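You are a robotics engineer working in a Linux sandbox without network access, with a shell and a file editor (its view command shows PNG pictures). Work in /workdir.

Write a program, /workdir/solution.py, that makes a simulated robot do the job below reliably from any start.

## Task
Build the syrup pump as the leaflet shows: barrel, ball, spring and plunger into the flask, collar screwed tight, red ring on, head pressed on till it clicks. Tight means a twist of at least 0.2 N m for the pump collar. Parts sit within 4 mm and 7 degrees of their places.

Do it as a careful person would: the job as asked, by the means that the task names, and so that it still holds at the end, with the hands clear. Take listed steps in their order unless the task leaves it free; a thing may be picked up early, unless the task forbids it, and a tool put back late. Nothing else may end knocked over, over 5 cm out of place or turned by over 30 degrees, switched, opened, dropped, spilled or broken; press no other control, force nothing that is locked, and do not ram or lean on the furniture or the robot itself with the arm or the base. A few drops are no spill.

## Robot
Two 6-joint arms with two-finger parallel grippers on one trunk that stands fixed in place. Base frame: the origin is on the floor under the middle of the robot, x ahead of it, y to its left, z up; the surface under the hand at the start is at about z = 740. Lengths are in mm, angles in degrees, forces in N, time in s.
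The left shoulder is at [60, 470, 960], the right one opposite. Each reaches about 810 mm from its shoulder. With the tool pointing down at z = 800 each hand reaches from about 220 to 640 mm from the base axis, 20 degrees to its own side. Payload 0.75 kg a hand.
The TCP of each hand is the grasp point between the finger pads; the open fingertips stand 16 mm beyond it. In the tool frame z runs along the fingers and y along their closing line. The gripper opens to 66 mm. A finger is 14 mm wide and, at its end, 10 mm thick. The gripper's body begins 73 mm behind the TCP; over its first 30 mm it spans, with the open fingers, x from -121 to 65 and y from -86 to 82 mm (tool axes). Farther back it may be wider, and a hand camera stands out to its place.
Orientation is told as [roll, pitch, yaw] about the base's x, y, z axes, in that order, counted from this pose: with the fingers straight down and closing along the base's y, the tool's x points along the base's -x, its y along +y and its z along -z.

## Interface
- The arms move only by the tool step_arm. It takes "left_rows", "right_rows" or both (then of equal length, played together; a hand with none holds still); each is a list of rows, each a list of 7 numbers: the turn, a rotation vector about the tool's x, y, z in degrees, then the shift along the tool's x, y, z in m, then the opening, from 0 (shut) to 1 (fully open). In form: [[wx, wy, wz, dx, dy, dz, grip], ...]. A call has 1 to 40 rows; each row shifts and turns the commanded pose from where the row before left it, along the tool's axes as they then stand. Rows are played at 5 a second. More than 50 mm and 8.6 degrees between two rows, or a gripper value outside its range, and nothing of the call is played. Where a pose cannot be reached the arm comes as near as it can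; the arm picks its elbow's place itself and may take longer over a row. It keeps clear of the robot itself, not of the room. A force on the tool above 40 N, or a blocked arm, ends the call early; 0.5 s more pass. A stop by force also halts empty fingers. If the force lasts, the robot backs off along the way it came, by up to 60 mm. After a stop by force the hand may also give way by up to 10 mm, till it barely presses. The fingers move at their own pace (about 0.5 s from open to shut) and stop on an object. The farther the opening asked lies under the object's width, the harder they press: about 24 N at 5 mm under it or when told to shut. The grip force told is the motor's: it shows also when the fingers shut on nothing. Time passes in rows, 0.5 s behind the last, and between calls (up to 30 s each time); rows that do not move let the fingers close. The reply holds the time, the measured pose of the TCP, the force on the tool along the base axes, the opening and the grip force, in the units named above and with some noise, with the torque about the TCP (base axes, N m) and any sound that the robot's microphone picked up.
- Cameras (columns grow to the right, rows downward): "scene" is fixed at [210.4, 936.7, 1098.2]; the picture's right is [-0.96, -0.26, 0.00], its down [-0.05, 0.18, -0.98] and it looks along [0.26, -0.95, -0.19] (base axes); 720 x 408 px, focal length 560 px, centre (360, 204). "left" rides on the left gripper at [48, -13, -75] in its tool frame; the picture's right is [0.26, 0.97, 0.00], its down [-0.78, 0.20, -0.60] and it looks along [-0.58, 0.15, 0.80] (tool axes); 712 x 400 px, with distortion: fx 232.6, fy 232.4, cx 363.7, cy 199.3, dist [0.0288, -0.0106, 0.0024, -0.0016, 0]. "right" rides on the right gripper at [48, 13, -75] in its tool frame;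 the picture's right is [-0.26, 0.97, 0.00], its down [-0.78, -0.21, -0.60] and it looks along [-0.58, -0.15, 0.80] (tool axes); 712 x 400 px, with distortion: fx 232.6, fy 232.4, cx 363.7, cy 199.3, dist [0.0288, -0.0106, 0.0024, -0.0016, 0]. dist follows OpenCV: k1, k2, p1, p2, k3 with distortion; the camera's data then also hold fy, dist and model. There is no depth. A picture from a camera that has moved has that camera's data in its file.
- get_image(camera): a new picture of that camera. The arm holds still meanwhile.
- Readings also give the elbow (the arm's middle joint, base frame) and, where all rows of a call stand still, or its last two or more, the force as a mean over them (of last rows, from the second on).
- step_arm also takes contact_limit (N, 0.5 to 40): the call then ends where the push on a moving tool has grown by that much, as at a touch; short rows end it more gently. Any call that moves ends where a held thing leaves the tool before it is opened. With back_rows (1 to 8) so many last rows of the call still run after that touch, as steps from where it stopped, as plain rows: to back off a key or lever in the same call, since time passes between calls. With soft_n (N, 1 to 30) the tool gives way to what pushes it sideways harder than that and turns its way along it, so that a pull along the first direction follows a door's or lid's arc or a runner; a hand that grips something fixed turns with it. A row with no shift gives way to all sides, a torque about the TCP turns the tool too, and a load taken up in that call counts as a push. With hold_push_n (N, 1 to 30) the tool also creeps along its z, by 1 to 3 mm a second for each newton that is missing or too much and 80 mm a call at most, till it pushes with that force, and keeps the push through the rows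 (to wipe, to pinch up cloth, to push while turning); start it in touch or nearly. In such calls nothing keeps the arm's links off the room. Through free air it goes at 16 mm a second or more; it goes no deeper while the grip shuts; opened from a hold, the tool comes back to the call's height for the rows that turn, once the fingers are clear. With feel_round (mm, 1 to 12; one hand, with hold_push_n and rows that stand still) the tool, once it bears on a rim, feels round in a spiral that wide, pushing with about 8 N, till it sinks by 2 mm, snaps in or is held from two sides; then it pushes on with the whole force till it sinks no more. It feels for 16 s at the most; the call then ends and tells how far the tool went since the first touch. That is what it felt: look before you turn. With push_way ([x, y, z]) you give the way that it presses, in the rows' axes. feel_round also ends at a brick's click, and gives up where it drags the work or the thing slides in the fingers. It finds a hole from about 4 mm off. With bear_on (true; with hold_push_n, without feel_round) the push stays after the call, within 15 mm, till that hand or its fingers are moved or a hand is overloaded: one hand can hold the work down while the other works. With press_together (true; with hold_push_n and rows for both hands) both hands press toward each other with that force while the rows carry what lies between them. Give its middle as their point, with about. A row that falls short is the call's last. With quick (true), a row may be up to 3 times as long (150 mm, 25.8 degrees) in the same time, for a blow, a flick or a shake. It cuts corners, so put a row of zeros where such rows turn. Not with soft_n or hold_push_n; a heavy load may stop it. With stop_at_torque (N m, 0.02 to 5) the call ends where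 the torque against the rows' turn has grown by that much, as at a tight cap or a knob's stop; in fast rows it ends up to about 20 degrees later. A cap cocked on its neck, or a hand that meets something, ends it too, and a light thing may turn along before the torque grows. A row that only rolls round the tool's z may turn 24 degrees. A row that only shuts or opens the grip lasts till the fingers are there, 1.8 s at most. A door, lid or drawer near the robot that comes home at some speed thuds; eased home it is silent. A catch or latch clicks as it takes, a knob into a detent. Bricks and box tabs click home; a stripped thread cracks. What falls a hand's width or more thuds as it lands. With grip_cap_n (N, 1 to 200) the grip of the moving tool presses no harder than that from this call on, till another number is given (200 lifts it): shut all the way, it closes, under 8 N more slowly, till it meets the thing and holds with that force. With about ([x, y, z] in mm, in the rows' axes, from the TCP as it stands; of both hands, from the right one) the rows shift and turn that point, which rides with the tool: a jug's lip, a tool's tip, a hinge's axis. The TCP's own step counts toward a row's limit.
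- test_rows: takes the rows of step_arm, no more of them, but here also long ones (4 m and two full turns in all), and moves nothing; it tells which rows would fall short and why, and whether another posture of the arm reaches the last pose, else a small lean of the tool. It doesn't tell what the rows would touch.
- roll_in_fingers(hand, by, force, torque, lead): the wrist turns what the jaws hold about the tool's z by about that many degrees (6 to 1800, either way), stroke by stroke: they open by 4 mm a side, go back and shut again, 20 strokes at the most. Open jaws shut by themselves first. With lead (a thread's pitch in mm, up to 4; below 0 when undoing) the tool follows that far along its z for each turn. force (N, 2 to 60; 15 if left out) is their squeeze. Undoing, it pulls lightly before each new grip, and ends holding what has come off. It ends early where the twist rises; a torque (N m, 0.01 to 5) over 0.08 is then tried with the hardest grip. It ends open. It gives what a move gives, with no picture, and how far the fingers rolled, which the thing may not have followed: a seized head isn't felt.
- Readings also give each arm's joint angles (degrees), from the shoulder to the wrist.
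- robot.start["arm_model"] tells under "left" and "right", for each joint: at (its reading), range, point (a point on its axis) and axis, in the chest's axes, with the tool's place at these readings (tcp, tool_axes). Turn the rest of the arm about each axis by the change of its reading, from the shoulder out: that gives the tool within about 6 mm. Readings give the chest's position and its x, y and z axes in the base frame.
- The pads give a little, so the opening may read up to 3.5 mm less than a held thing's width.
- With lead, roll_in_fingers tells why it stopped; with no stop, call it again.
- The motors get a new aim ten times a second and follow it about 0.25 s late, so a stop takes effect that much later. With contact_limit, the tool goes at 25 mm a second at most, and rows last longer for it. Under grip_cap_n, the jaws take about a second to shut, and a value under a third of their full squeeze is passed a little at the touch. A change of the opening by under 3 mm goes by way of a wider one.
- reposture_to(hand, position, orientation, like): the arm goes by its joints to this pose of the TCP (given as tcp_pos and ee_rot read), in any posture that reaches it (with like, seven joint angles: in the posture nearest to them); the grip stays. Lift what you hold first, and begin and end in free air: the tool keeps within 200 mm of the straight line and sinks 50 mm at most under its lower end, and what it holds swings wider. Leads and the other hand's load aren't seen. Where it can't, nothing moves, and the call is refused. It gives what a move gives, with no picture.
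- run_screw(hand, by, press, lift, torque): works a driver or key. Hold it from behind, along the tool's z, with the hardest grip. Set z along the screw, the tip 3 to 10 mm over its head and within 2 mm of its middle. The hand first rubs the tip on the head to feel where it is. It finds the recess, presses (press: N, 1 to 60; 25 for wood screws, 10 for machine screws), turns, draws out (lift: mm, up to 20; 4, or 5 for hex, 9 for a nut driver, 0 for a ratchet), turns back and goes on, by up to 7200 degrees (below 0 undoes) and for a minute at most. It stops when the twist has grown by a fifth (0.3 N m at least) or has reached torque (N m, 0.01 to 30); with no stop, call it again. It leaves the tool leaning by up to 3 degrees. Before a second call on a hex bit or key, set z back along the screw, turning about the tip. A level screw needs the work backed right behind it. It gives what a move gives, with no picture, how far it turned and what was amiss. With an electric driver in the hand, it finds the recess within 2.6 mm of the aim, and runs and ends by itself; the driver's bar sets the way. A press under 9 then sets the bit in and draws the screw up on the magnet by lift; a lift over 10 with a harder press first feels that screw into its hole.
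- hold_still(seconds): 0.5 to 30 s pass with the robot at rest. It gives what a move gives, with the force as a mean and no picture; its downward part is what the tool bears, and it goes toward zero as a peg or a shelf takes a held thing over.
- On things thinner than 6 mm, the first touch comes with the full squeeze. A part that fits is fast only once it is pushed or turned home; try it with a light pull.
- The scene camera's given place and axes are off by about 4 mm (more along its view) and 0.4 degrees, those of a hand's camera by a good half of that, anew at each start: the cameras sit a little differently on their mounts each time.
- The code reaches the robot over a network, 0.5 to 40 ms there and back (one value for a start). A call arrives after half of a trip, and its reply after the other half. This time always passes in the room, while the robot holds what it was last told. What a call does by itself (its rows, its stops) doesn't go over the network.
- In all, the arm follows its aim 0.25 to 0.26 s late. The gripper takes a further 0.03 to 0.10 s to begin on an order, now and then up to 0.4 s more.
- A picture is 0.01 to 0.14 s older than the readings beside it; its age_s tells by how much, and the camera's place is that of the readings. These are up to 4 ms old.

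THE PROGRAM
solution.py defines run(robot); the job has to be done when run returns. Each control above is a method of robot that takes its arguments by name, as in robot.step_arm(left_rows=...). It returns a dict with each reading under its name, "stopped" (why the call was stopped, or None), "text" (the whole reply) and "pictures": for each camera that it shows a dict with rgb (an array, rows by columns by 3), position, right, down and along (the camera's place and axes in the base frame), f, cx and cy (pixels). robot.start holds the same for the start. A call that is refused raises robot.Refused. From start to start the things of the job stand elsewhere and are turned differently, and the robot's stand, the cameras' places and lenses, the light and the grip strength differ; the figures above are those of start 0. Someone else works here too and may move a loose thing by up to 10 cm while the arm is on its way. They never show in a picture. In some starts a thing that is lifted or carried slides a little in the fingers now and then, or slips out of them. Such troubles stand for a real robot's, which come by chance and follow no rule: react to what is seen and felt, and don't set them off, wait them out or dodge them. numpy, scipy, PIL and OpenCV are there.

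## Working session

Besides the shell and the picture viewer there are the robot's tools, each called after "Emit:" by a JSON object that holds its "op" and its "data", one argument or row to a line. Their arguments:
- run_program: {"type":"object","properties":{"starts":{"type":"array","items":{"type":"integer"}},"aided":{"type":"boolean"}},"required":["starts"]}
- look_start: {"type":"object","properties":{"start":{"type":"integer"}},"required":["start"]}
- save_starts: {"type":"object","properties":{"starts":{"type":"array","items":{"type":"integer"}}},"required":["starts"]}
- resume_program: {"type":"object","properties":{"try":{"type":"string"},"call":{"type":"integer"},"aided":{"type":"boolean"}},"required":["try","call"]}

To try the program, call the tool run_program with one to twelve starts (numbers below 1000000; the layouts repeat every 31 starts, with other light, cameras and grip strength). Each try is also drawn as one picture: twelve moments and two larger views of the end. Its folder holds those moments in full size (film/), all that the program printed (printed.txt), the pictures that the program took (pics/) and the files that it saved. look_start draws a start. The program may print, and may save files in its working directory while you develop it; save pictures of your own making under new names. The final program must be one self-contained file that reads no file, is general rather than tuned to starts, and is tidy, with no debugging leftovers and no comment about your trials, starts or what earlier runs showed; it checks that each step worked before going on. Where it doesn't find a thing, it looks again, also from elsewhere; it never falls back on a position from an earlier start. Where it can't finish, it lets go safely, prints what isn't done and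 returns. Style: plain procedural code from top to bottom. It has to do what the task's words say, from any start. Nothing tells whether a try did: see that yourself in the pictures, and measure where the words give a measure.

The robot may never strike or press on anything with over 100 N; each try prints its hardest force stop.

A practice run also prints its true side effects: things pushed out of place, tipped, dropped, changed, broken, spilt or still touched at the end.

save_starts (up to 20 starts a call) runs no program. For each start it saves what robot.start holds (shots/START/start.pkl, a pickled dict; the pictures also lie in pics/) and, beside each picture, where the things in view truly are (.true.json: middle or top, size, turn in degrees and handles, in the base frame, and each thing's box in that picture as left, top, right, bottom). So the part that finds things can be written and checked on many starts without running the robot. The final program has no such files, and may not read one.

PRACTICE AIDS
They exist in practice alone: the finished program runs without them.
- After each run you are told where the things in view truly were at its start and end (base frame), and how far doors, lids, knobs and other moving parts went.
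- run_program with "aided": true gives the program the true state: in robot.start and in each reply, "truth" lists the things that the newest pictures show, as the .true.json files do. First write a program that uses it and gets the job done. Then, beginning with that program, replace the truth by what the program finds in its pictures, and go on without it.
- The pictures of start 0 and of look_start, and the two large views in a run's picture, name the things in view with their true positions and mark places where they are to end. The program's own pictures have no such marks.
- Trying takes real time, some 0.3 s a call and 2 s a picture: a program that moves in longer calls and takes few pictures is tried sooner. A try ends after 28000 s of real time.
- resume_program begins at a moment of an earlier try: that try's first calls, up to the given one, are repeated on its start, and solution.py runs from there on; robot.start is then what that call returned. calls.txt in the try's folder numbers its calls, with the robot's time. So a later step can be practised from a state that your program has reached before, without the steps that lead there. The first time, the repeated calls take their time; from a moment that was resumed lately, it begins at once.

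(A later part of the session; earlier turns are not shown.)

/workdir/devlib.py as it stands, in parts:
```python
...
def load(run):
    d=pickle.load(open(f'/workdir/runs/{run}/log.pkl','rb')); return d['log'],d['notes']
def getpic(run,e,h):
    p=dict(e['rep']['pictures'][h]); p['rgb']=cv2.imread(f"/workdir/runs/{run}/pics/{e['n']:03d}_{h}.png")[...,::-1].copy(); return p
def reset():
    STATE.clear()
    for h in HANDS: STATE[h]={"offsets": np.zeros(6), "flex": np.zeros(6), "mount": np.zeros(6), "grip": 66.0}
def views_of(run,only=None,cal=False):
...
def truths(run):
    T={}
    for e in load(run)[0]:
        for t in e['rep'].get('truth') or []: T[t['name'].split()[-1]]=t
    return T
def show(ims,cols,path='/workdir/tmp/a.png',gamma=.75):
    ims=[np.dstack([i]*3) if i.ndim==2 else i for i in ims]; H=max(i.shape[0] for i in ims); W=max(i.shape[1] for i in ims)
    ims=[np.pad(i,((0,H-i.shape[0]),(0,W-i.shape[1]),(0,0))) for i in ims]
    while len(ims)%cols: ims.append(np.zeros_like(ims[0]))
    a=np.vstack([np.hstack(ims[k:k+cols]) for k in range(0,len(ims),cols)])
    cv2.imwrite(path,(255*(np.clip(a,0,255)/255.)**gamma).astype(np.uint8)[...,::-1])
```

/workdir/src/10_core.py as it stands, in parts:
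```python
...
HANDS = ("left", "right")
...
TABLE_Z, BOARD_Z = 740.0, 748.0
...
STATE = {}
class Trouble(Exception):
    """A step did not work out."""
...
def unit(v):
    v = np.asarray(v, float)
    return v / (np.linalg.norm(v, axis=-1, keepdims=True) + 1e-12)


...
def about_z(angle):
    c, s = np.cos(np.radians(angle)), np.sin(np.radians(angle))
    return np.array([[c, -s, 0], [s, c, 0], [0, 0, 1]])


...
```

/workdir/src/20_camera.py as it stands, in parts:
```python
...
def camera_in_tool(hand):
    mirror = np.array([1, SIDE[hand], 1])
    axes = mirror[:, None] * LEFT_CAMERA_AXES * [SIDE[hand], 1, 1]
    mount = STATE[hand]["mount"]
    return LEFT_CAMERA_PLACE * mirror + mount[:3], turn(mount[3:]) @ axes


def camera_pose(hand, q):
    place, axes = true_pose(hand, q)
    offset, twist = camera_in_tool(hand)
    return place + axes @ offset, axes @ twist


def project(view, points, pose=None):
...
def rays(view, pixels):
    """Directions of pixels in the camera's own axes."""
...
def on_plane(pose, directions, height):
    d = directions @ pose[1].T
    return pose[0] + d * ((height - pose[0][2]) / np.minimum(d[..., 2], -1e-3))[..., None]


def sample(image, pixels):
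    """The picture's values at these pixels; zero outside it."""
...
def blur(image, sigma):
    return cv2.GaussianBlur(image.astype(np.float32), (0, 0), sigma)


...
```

View /workdir/tmp/a.png

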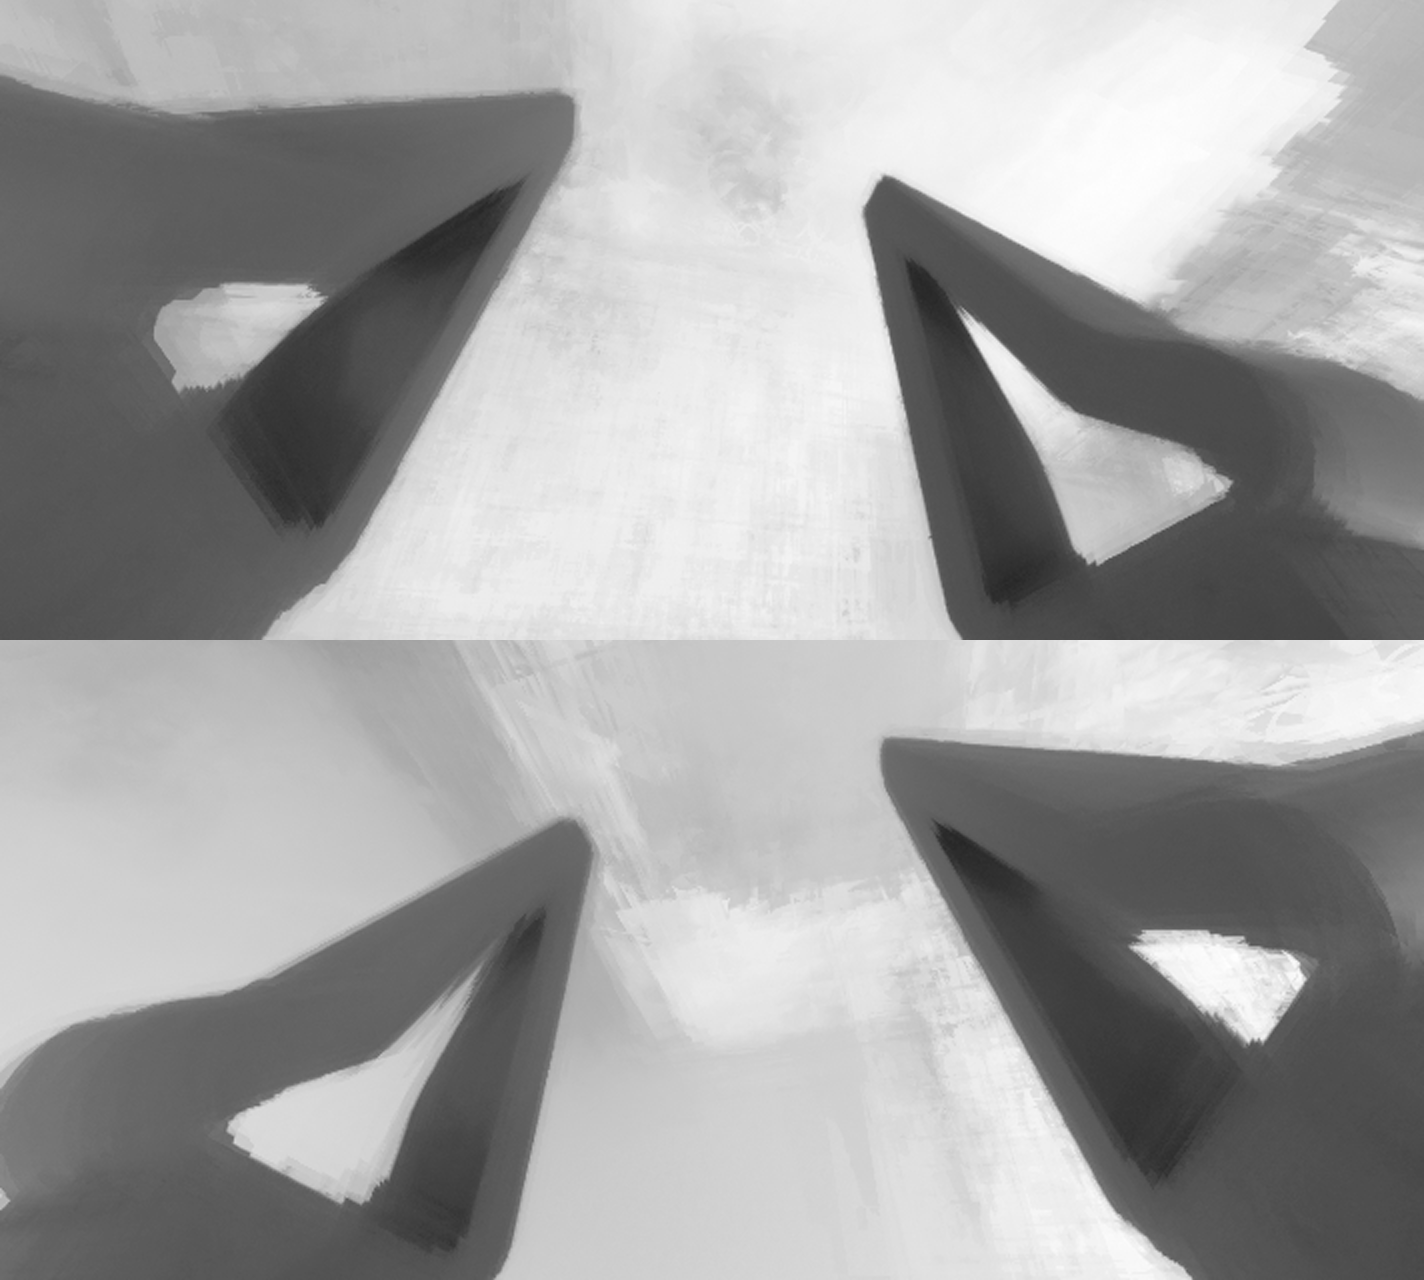

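```bash
cd /workdir && head -14 runs/007_start1/calls.txt; ls runs/007_start1/pics/*.png | tr '\n' ' '; python3 -c "
from devlib import *
L,_=load('007_start1'); print([(e['n'],e['name']) for e in L[:14]])"
```

```text
1 2.4 s step_arm
2 3.1 s reposture_to
3 6.0 s step_arm
4 6.8 s reposture_to
5 8.1 s step_arm
6 10.6 s step_arm
7 10.6 s get_image
8 13.4 s step_arm
9 13.4 s get_image
10 15.3 s step_arm
11 15.3 s get_image
12 17.3 s step_arm
13 17.3 s get_image
14 20.2 s step_arm
runs/007_start1/pics/000_left.png runs/007_start1/pics/000_right.png runs/007_start1/pics/000_scene.png runs/007_start1/pics/008_left.png runs/007_start1/pics/011_left.png runs/007_start1/pics/013_left.png runs/007_start1/pics/015_left.png runs/007_start1/pics/018_left.png runs/007_start1/pics/020_left.png runs/007_start1/pics/023_left.png runs/007_start1/pics/025_left.png runs/007_start1/pics/027_left.png runs/007_start1/pics/029_left.png runs/007_start1/pics/034_right.png runs/007_start1/pics/037_right.png runs/007_start1/pics/039_right.png runs/007_start1/pics/041_right.png runs/007_start1/pics/044_right.png runs/007_start1/pics/046_right.png runs/007_start1/pics/049_right.png runs/007_start1/pics/051_right.png runs/007_start1/pics/053_right.png runs/007_start1/pics/055_right.png [(0, 'start'), (1, 'step_arm'), (2, 'reposture_to'), (3, 'step_arm'), (4, 'reposture_to'), (5, 'step_arm'), (6, 'step_arm'), (7, 'get_image'), (8, 'step_arm'), (9, 'get_image'), (10, 'step_arm'), (11, 'get_image'), (12, 'step_arm'), (13, 'get_image')]
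```

```bash
cd /workdir && python3 - <<'E'
s=open('devlib.py').read()
s=s.replace('''    d=pickle.load(open(f'/workdir/runs/{run}/log.pkl','rb')); return d['log'],d['notes']''','''    d=pickle.load(open(f'/workdir/runs/{run}/log.pkl','rb'))
    fs=sorted((int(os.path.basename(f).split('_')[0]),f) for f in glob.glob(f'/workdir/runs/{run}/pics/*.png')); first=fs[0][0]
    it=iter([f for n,f in fs if n!=first])
    for e in d['log']:
        e['files']={h:(f'/workdir/runs/{run}/pics/{first:03d}_{h}.png' if e['n']==0 else next(it)) for h in e['rep']['pictures']}
    return d['log'],d['notes']''')
s=s.replace('''cv2.imread(f"/workdir/runs/{run}/pics/{e['n']:03d}_{h}.png")''',"cv2.imread(e['files'][h])")
open('devlib.py','w').write(s)
E
cat > tmp/fing3.py <<'E'
from devlib import *
from scipy.optimize import minimize
V,nom=pickle.load(open('tmp/V.pkl','rb')); G,M,nom=pickle.load(open('tmp/fing.pkl','rb')); reset()
D=[]
for v in V[:56]:
    if v['h']!='left': continue
    STATE['left']['mount']=M[v['k']]
    g=v['c']['rgb'].mean(2); m=(g<.42*np.percentile(g[:120],70)).astype(np.uint8); m=cv2.morphologyEx(m,cv2.MORPH_OPEN,np.ones((5,5)))
    n,lab=cv2.connectedComponents(m); m=np.isin(lab,[l for l in set(lab[-1]) if l and (lab==l).sum()>5000])
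    D.append(({'lens':v['c'],'pose':camera_in_tool('left')},v['w'],m))
def pieces(x):
    a=np.radians(np.arange(-90,91,30))
    wedge=[G[0],G[1],G[0]+(G[2]-G[0])*x[0],G[3],[x[8],8,-60]]
    bulge=[[x[1]+x[3]*np.cos(t),y,x[2]+x[3]*np.sin(t)] for t in a for y in(x[4],x[5])]
    block=[[xx,y,z] for xx,z in((x[6],x[7]),(x[9],-70),(-29,-60)) for y in(x[10],x[5])]
    return [np.array(p,float) for p in(wedge,bulge,block)]
def mask(v,w,P):
    m=np.zeros((400,712),np.uint8)
    for s in(-1,1):
        for p in P: cv2.fillConvexPoly(m,cv2.convexHull(np.clip(project(v,(p+[0,w/2,0])*[1,s,1])*16,-30000,30000).astype(np.int32)),1,shift=4)
    return m>0
def cost(x):
    P=pieces(x); return sum((lambda k:(k&~m).sum()+3*(m&~k).sum())(mask(v,w,P)) for v,w,m in D[::2])/14
x=np.array([.6,14,-40,10,6,32,18,-50,15,18,8])
for it in range(2):
    o=minimize(cost,x,method='Nelder-Mead',options=dict(maxfev=1500,initial_simplex=np.vstack([x,x+np.diag([.1]+[3]*10)]))); x=o.x; print(o.fun,x)
print(pieces(x))
ims=[]
for v,(vv,w,m) in list(zip([v for v in V[:56] if v['h']=='left'],D))[7:14:2]:
    im=v['c']['rgb'].copy(); cs,_=cv2.findContours(mask(vv,w,pieces(x)).astype(np.uint8),cv2.RETR_LIST,1); cv2.drawContours(im,cs,-1,(0,255,0),1); ims.append(im[90:])
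show(ims,2)
E
PYTHONPATH=. python3 tmp/fing3.py
```

```text
Traceback (most recent call last):
  File "/workdir/tmp/fing3.py", line 1, in <module>
    from devlib import *
  File "/workdir/devlib.py", line 2, in <module>
    for _f in sorted(glob.glob('/workdir/src/*.py')): exec(compile(open(_f).read(),_f,'exec'))
                                                      ~~~~^^^^^^^^^^^^^^^^^^^^^^^^^^^^^^^^^^^^
  File "/workdir/src/10_core.py", line 5, in <module>
    import cv2
ModuleNotFoundError: No module named 'cv2'
```

View /workdir/tmp/a.png

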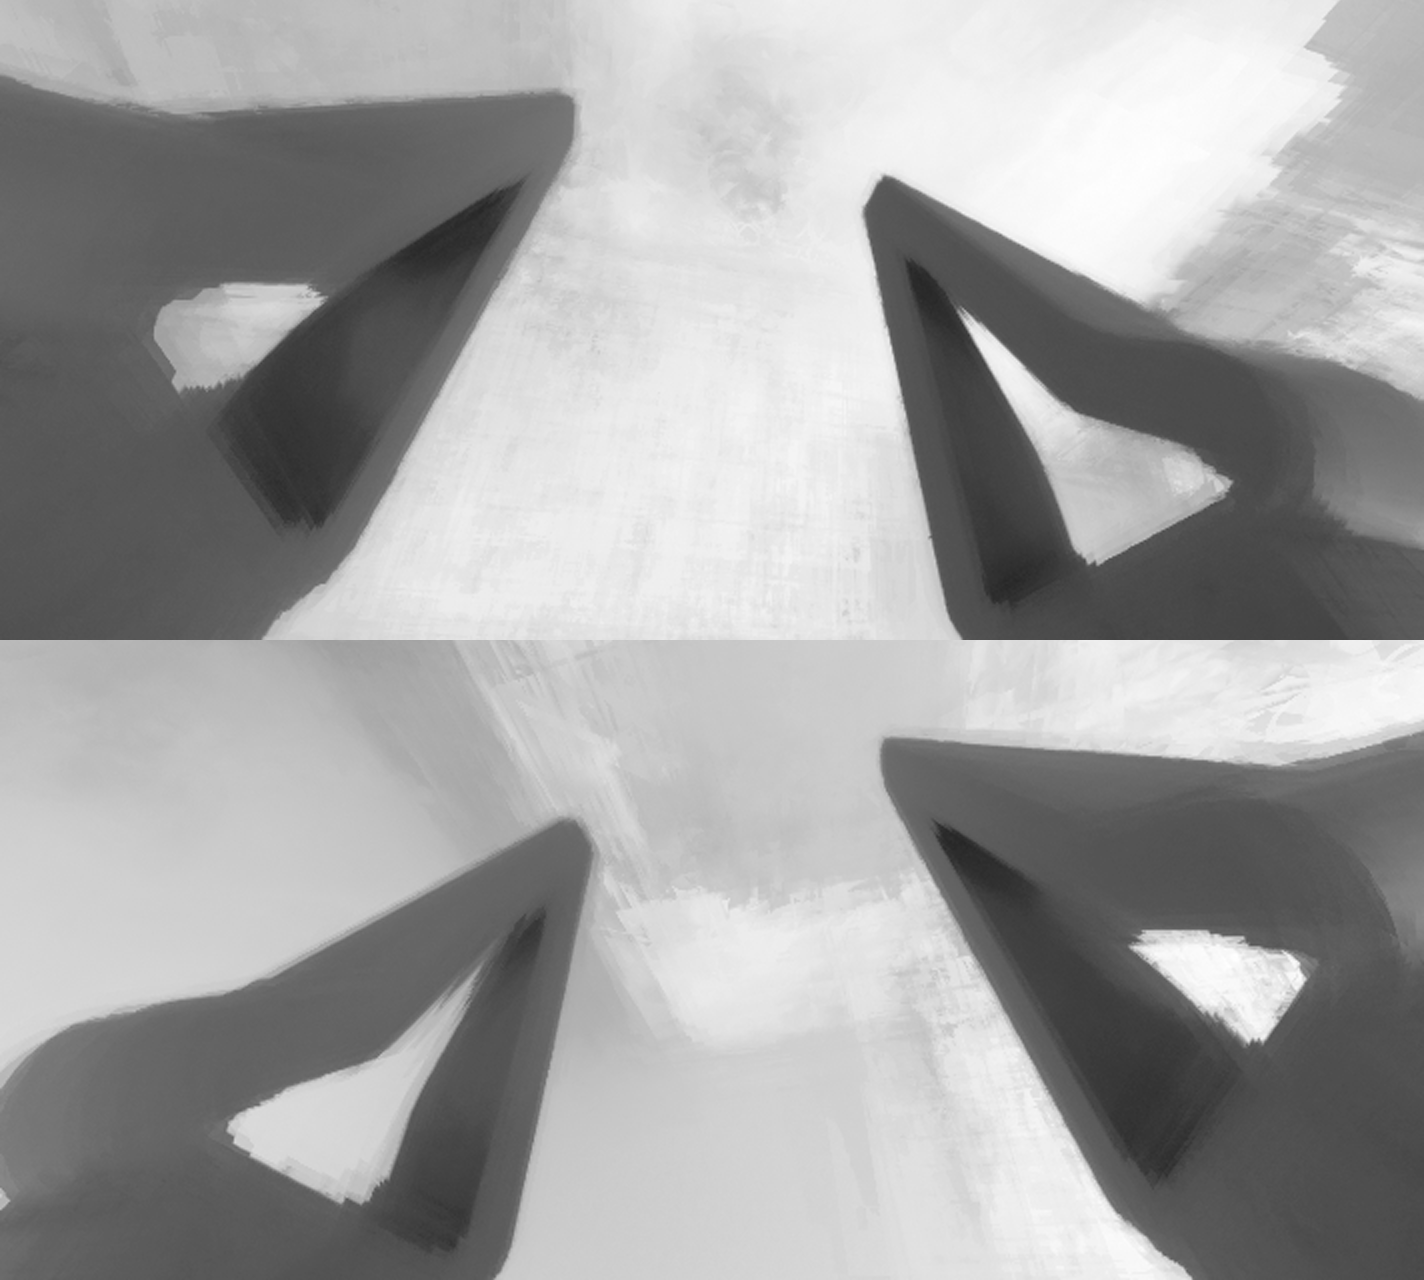

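```bash
cd /workdir && cat > py <<'E'
#!/bin/bash
rm -f /workdir/tmp/a.png
cd /workdir; OMP_NUM_THREADS=1 OPENBLAS_NUM_THREADS=1 PYTHONPATH=$PYTHONPATH:/workdir exec python3 "$@"
E
chmod +x py; ./py tmp/fing3.py
```

```text
13037.857142857143 [  0.75  17.15 -49.02  10.16   6.5   27.29  19.57 -48.2   18.98  19.12   7.05]
13033.5 [  0.75  17.15 -49.02  10.16   6.54  27.29  19.62 -47.93  19.26  19.12   7.05]
[array([[  8.77,   0.33,  17.34],
       [ -1.13,  -0.08,  16.29],
       [ 20.04,  26.13, -39.86],
       [-28.84,   7.68, -60.23],
       [ 19.26,   8.  , -60.  ]]), array([[ 17.15,   6.54, -59.18],
       [ 17.15,  27.29, -59.18],
       [ 22.23,   6.54, -57.82],
       [ 22.23,  27.29, -57.82],
       [ 25.95,   6.54, -54.1 ],
       [ 25.95,  27.29, -54.1 ],
       [ 27.31,   6.54, -49.02],
       [ 27.31,  27.29, -49.02],
       [ 25.95,   6.54, -43.94],
       [ 25.95,  27.29, -43.94],
       [ 22.23,   6.54, -40.23],
       [ 22.23,  27.29, -40.23],
       [ 17.15,   6.54, -38.86],
       [ 17.15,  27.29, -38.86]]), array([[ 19.62,   7.05, -47.93],
       [ 19.62,  27.29, -47.93],
       [ 19.12,   7.05, -70.  ],
       [ 19.12,  27.29, -70.  ],
       [-29.  ,   7.05, -60.  ],
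       [-29.  ,  27.29, -60.  ]])]
```

View /workdir/tmp/a.png

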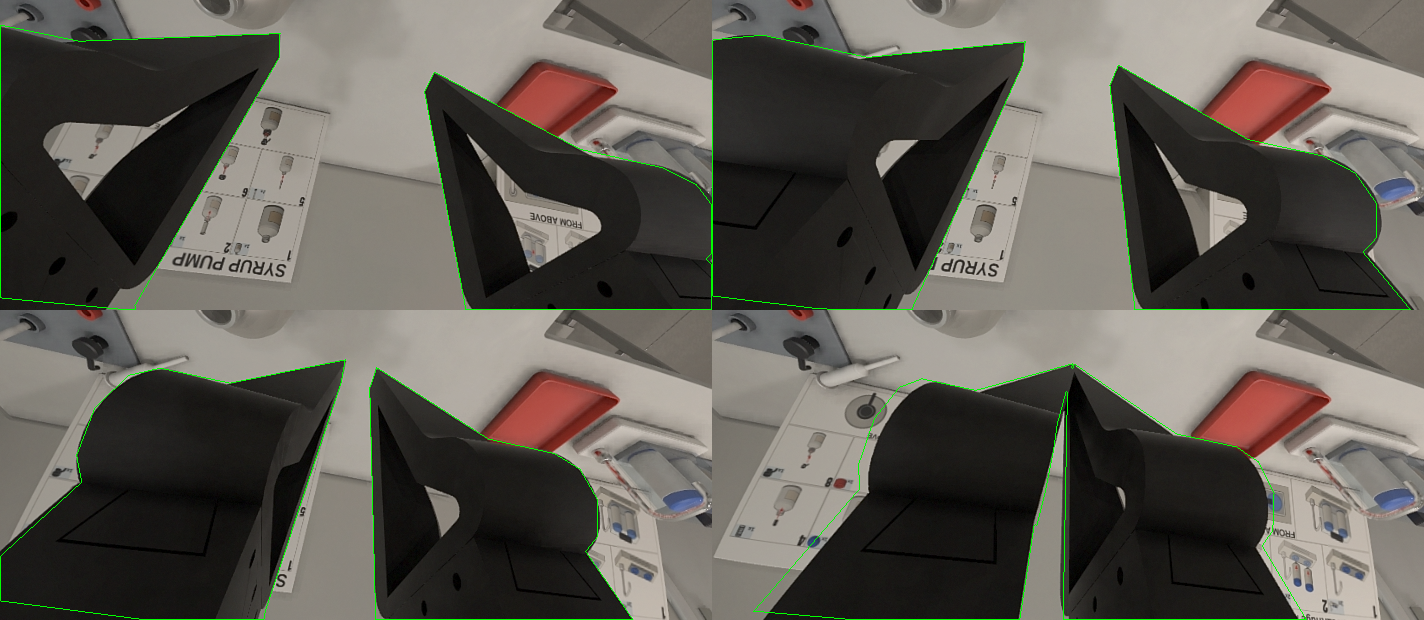

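```bash
cd /workdir && cat >> src/20_camera.py <<'E'

# One finger in the tool's axes, y counted from its pad: the corners of the tip, and the far ends of the
# two long edges that the camera sees. FINGER_PIECES are convex pieces that together cover the finger.
FINGER_EDGES = np.array([[8.77, 0.33, 17.34], [-1.13, -0.08, 16.29], [20.04, 26.13, -39.86], [-28.84, 7.68, -60.23]])
FINGER_PIECES = [np.vstack([FINGER_EDGES, [19, 8, -60]]),
                 np.array([[17.2 + 10.5 * np.cos(a), y, -49 + 10.5 * np.sin(a)]
                           for a in np.radians(np.arange(-90, 91, 30)) for y in (6.5, 27.5)]),
                 np.array([[x, y, z] for x, z in ((19.7, -48), (19.7, -75), (-29, -60), (-29, -72)) for y in (7, 27.5)])]


def on_finger(points, width, side):
    return (points + [0, width / 2, 0]) * [1, side, 1]


def fill_hull(mask, pixels, value):
    corners = cv2.convexHull(np.clip(pixels * 16, -60000, 60000).astype(np.int32))
    cv2.fillConvexPoly(mask, corners, value, shift=4)


def free_of_fingers(view):
    """1 where the picture shows something other than the hand's own fingers."""
    if "free" not in view:
        mask = np.ones(view["rgb"].shape[:2], np.uint8)
        for side in (-1, 1):
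            for piece in FINGER_PIECES:
                points = on_finger(piece, view["width"], side)
                fill_hull(mask, project(view, points, camera_in_tool(view["hand"])), 0)
        view["free"] = cv2.erode(mask, np.ones((7, 7)), borderValue=1).astype(np.float32)
    return view["free"]


def whitened(view):
    """The picture divided by the colour of the table top."""
    if "white" not in view:
        rows, columns = view["rgb"].shape[:2]
        grid = np.stack(np.meshgrid(np.arange(4, columns, 8), np.arange(4, rows, 8)), -1).reshape(-1, 2)
        x, y, _ = on_plane(view["pose"], rays(view, grid), TABLE_Z).T
        free = sample(free_of_fingers(view), grid) > 0.5
        table = free & (x > 240) & (x < 740) & (y > -400) & (y < 480)
        colours = sample(view["rgb"], grid[table if table.sum() > 60 else free])
        light = colours.sum(1)
        low, high = np.percentile(light, [82, 96])
        view["white"] = view["rgb"] / np.median(colours[(light >= low) & (light <= high)], 0).astype(np.float32)
    return view["white"]


def step_along(image, pixels, normals, reach, sign=1):
    """Looks along each normal for the steepest rise (sign -1: fall, 0: either). Returns offsets and heights."""
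    spots = np.arange(-reach - 1.5, reach + 1.6, 0.5)
    values = sample(image, pixels[:, None] + normals[:, None] * spots[None, :, None])
    rise = values[:, 4:] - values[:, :-4]
    if rise.ndim == 3:
        rise = np.linalg.norm(rise, axis=2) / np.sqrt(3)
    else:
        sign = np.broadcast_to(sign, len(pixels))[:, None]
        rise = np.where(sign == 0, abs(rise), rise * sign)
    rows = np.arange(len(pixels))
    best = (rise[:, 1:-1] * (1 - 0.4 * (spots[3:-3] / reach) ** 2)).argmax(1) + 1
    before, peak, after = rise[rows, best - 1], rise[rows, best], rise[rows, best + 1]
    fine = np.clip(0.25 * (before - after) / np.minimum(before - 2 * peak + after, -1e-6), -0.5, 0.5)
    return spots[best + 2] + fine, np.where((peak >= before) & (peak >= after), peak, 0)


def normals_of(view, points, tangents, pose=None):
    pixels = project(view, points, pose)
    along = unit(project(view, points + 0.1 * tangents, pose) - pixels)
    return pixels, np.column_stack([-along[:, 1], along[:, 0]])

E
cat > src/30_calibrate.py <<'E'

# ---------------------------------------------------------------- calibration

BOARD_HALF = np.array([160.0, 135.0])


def finger_outline(width):
    points, tangents = [], []
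    for side in (-1, 1):
        for a, b, shares in ((0, 2, np.linspace(0.08, 0.6, 10)), (1, 0, np.linspace(0.25, 0.75, 4)),
                             (3, 1, np.linspace(0.15, 0.95, 12))):
            edge = FINGER_EDGES[b] - FINGER_EDGES[a]
            points.append(on_finger(FINGER_EDGES[a] + shares[:, None] * edge, width, side))
            tangents.append(np.tile(-side * unit(edge) * [1, side, 1], (len(shares), 1)))
    return np.vstack(points), np.vstack(tangents)


def calibrate_mount(hand, views):
    """Finds how the camera sits on the hand from the outline of the open fingers."""
    arm = STATE[hand]
    greys = [blur(view["rgb"].mean(2), 0.6) for view in views]
    for reach in (16, 10, 6, 3, 2):
        marks = []
        for view, grey in zip(views, greys):
            points, tangents = finger_outline(view["width"])
            pixels, normals = normals_of(view, points, tangents, camera_in_tool(hand))
            light = np.percentile(grey[:120], 75)
            offsets, heights = step_along(np.minimum(grey, 0.5 * light) if reach > 3 else grey, pixels, normals, reach)
            good = heights > 0.1 * light
            marks.append((view, points[good], (pixels + normals * offsets[:, None])[good], normals[good]))

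        def misfit(mount):
            arm["mount"] = mount
            pose = camera_in_tool(hand)
            return np.concatenate([((project(view, points, pose) - seen) * normals).sum(1)
                                   for view, points, seen, normals in marks] + [mount / [8, 8, 8, 0.7, 0.7, 0.7]])

        arm["mount"] = least_squares(misfit, arm["mount"], loss="soft_l1", f_scale=max(0.25, reach / 10)).x


def board_colour(view):
    """True where the picture has the blue-grey of the parts board."""
    white = blur(whitened(view), 1.2) + 0.02
    tint = np.log(white[..., 2] / white[..., 0])
    return (tint > 0.065) & (tint < 0.3) & (white[..., 1] > 0.3) & (white[..., 1] < 0.95) & (free_of_fingers(view) > 0)


def board_rim(view):
    """Pixels at which the board meets the lighter table, with their outward normals."""
    mask = cv2.morphologyEx(board_colour(view).astype(np.uint8), cv2.MORPH_OPEN, np.ones((5, 5)))
    contours = [c[:, 0].astype(float) for c in cv2.findContours(mask, cv2.RETR_EXTERNAL, cv2.CHAIN_APPROX_NONE)[0]
                if cv2.contourArea(c) > 800]
    if not contours:
        return np.zeros((0, 2)), np.zeros((0, 2))
    pixels = np.vstack([c[::5] for c in contours])
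    along = unit(np.vstack([(np.roll(c, -7, 0) - np.roll(c, 7, 0))[::5] for c in contours]))
    normals = np.column_stack([-along[:, 1], along[:, 0]])
    red = blur(whitened(view)[..., 0], 0.7)
    offsets, heights = step_along(red, pixels, normals, 4)
    pixels = pixels + normals * offsets[:, None]
    good = (heights > 0.08) & (sample(red, pixels + 4 * normals) > 1.12 * sample(red, pixels - 4 * normals))
    for way in (-5, 5):
        good &= sample(free_of_fingers(view), pixels + way * normals) > 0.99
    return pixels[good], normals[good]


def rough_board(views):
    xs, ys = np.arange(180, 760, 4.0), np.arange(-460, 240, 4.0)
    grid = np.stack(np.meshgrid(xs, ys, [BOARD_Z], indexing="ij"), -1)[:, :, 0]
    votes = sum(2 * sample(board_colour(view).astype(np.float32), project(view, grid))
                - sample(free_of_fingers(view), project(view, grid)) for view in views)
    fit = ndimage.uniform_filter(np.clip(votes / 2, -1, 1), (BOARD_HALF / 2).astype(int), mode="constant", cval=-1)
    if fit.max() < 0.2:
        raise Trouble("the parts board is not to be seen")
    i, j = np.unravel_index(fit.argmax(), fit.shape)
    return np.array([xs[i], ys[j], 0.0])


def rim_misfit(view, pose, board, directions, nudged):
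    """How far, in pixels, the seen rim lies off the nearest side of the board."""
    axes = about_z(board[2])[:2, :2]
    eye = (pose[0][:2] - board[:2]) @ axes
    rows = np.arange(len(directions))
    spots = (on_plane(pose, directions, BOARD_Z)[:, :2] - board[:2]) @ axes
    outward = (on_plane(pose, nudged, BOARD_Z)[:, :2] - board[:2]) @ axes - spots
    axis = (abs(abs(spots) - BOARD_HALF)).argmin(1)
    side = np.sign(spots[rows, axis])
    facing = side * eye[axis] > BOARD_HALF[axis]
    deeper = (pose[0][2] - TABLE_Z) / (pose[0][2] - BOARD_Z)
    place = eye[axis] + (spots[rows, axis] - eye[axis]) * np.where(facing, deeper, 1)
    return (side * place - BOARD_HALF[axis]) / np.maximum(side * outward[rows, axis], 0.5)


def calibrate_joints(views):
    """Finds the joints' errors and the board's place that make all views of the board's rim agree."""
    board = rough_board(views)
    rims = [(view, rays(view, pixels), rays(view, pixels + normals))
            for view in views for pixels, normals in [board_rim(view)] if len(pixels)]
    spread = np.r_[np.tile([1, 0.7, 0.7, 2, 1.5, 2, 0.08, 0.25, 0.3, 0.3], 2), 100, 100, 10]

    def adopt(x):
        for hand, part in zip(HANDS, (x[:10], x[10:20])):
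            STATE[hand]["offsets"], STATE[hand]["flex"] = part[:6], np.r_[0, part[6:], 0]

    def misfit(x, kept):
        adopt(x)
        return np.concatenate([rim_misfit(view, camera_pose(view["hand"], view["q"]), board + x[20:], seen, nudged)
                               for view, seen, nudged in rims] + [x / spread * kept])

    x = np.zeros(23)
    for scale in (12, 4, 1.2, 0.4):
        fit = least_squares(misfit, x, args=(max(scale, 1) * 0.8,), loss="cauchy", f_scale=scale, x_scale=spread,
                            max_nfev=12)
        x = fit.x
    adopt(x)
    STATE["board"] = board + x[20:]
    for view in views:
        view["pose"] = camera_pose(view["hand"], view["q"])
    return np.median(abs(fit.fun[:-23]))

E
cat >> devlib.py <<'E'
def calibrated(run):
    V=views_of(run,only=range(50))
    for h in HANDS: calibrate_mount(h,[v for v in V if v['hand']==h and v['width']>20])
    V=V[2:]
    for v in V: v['pose']=camera_pose(v['hand'],v['q'])
    m=calibrate_joints(V); return V,m
E
cat > tmp/t.py <<'E'
from devlib import *
import time
for st in range(4):
    t=time.time(); run=f'007_start{st}'; V,m=calibrated(run); T=truths(run)
    print(st,'med %.2f'%m,'t %.1f'%(time.time()-t),STATE['board'],T['board']['centre'],T['board']['yaw'])
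    for h in HANDS: print('  ',h,STATE[h]['mount'],STATE[h]['offsets'],STATE[h]['flex'])
ims=[]
for v in V:
    im=v['rgb'].copy(); p,n=board_rim(v)
    if len(p):
      r=rim_misfit(v,v['pose'],STATE['board'],rays(v,p),rays(v,p+n))
      for u,e in zip(p,r): cv2.circle(im,tuple(int(x) for x in u),2,(0,255,0) if abs(e)<1 else (255,0,0),-1)
    ims.append(cv2.resize(im,None,fx=.5,fy=.5,interpolation=cv2.INTER_AREA))
show(ims,4)
E
./py tmp/t.py
```

```text
0 med 0.24 t 5.3 [473.6  -16.18   2.18] [466.0, -19.0, 766.0] -88.0
   left [ 0.83 -0.99 -2.12 -0.11 -0.25 -0.14] [-0.51 -0.5   0.56  0.26 -1.81 -2.72] [ 0.   -0.    0.29 -0.02  0.09  0.  ]
   right [-0.69  0.77  2.62 -0.13 -0.21  0.07] [ 1.96  0.72 -1.24 -4.44 -1.72  1.64] [ 0.   -0.06  0.56 -0.41 -0.9   0.  ]
1 med 0.36 t 5.1 [ 374.92 -187.16    0.18] [375.0, -185.0, 766.0] -90.0
   left [ 0.99 -0.46  1.27 -0.26 -0.19 -0.39] [-0.03 -0.34  0.49  0.46 -0.29 -2.41] [ 0.    0.01  0.16 -0.67  0.11  0.  ]
   right [ 0.88 -0.02  0.42  0.05 -0.02  0.23] [ 0.91 -0.66  0.71 -2.46 -0.56  4.84] [ 0.    0.06 -0.32  0.27  0.25  0.  ]
2 med 0.29 t 4.4 [382.76 -54.99  -4.  ] [378.0, -58.0, 766.0] -95.0
   left [-1.76 -0.23  0.75 -0.09  0.05 -0.38] [ 0.09  0.07 -0.1  -2.03  0.15 -0.11] [ 0.   -0.04 -0.01 -0.11  0.31  0.  ]
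   right [ 2.08 -2.81  1.7   0.14  0.05  0.12] [-1.11 -0.71  0.35  4.15 -1.91  1.54] [ 0.    0.03  0.51  0.07 -0.16  0.  ]
3 med 0.23 t 4.9 [477.42 -83.19  -0.58] [478.0, -82.0, 766.0] -91.0
   left [-0.36  3.46 -0.87 -0.11 -0.02 -0.02] [-0.6  -0.37  0.41  1.78  0.08 -1.57] [ 0.   -0.    0.31 -0.06 -0.25  0.  ]
   right [-0.36  0.36  2.72 -0.02 -0.27  0.03] [ 0.87 -0.09 -0.13 -2.34  0.31 -2.22] [ 0.    0.01  0.35 -0.09 -0.45  0.  ]
```

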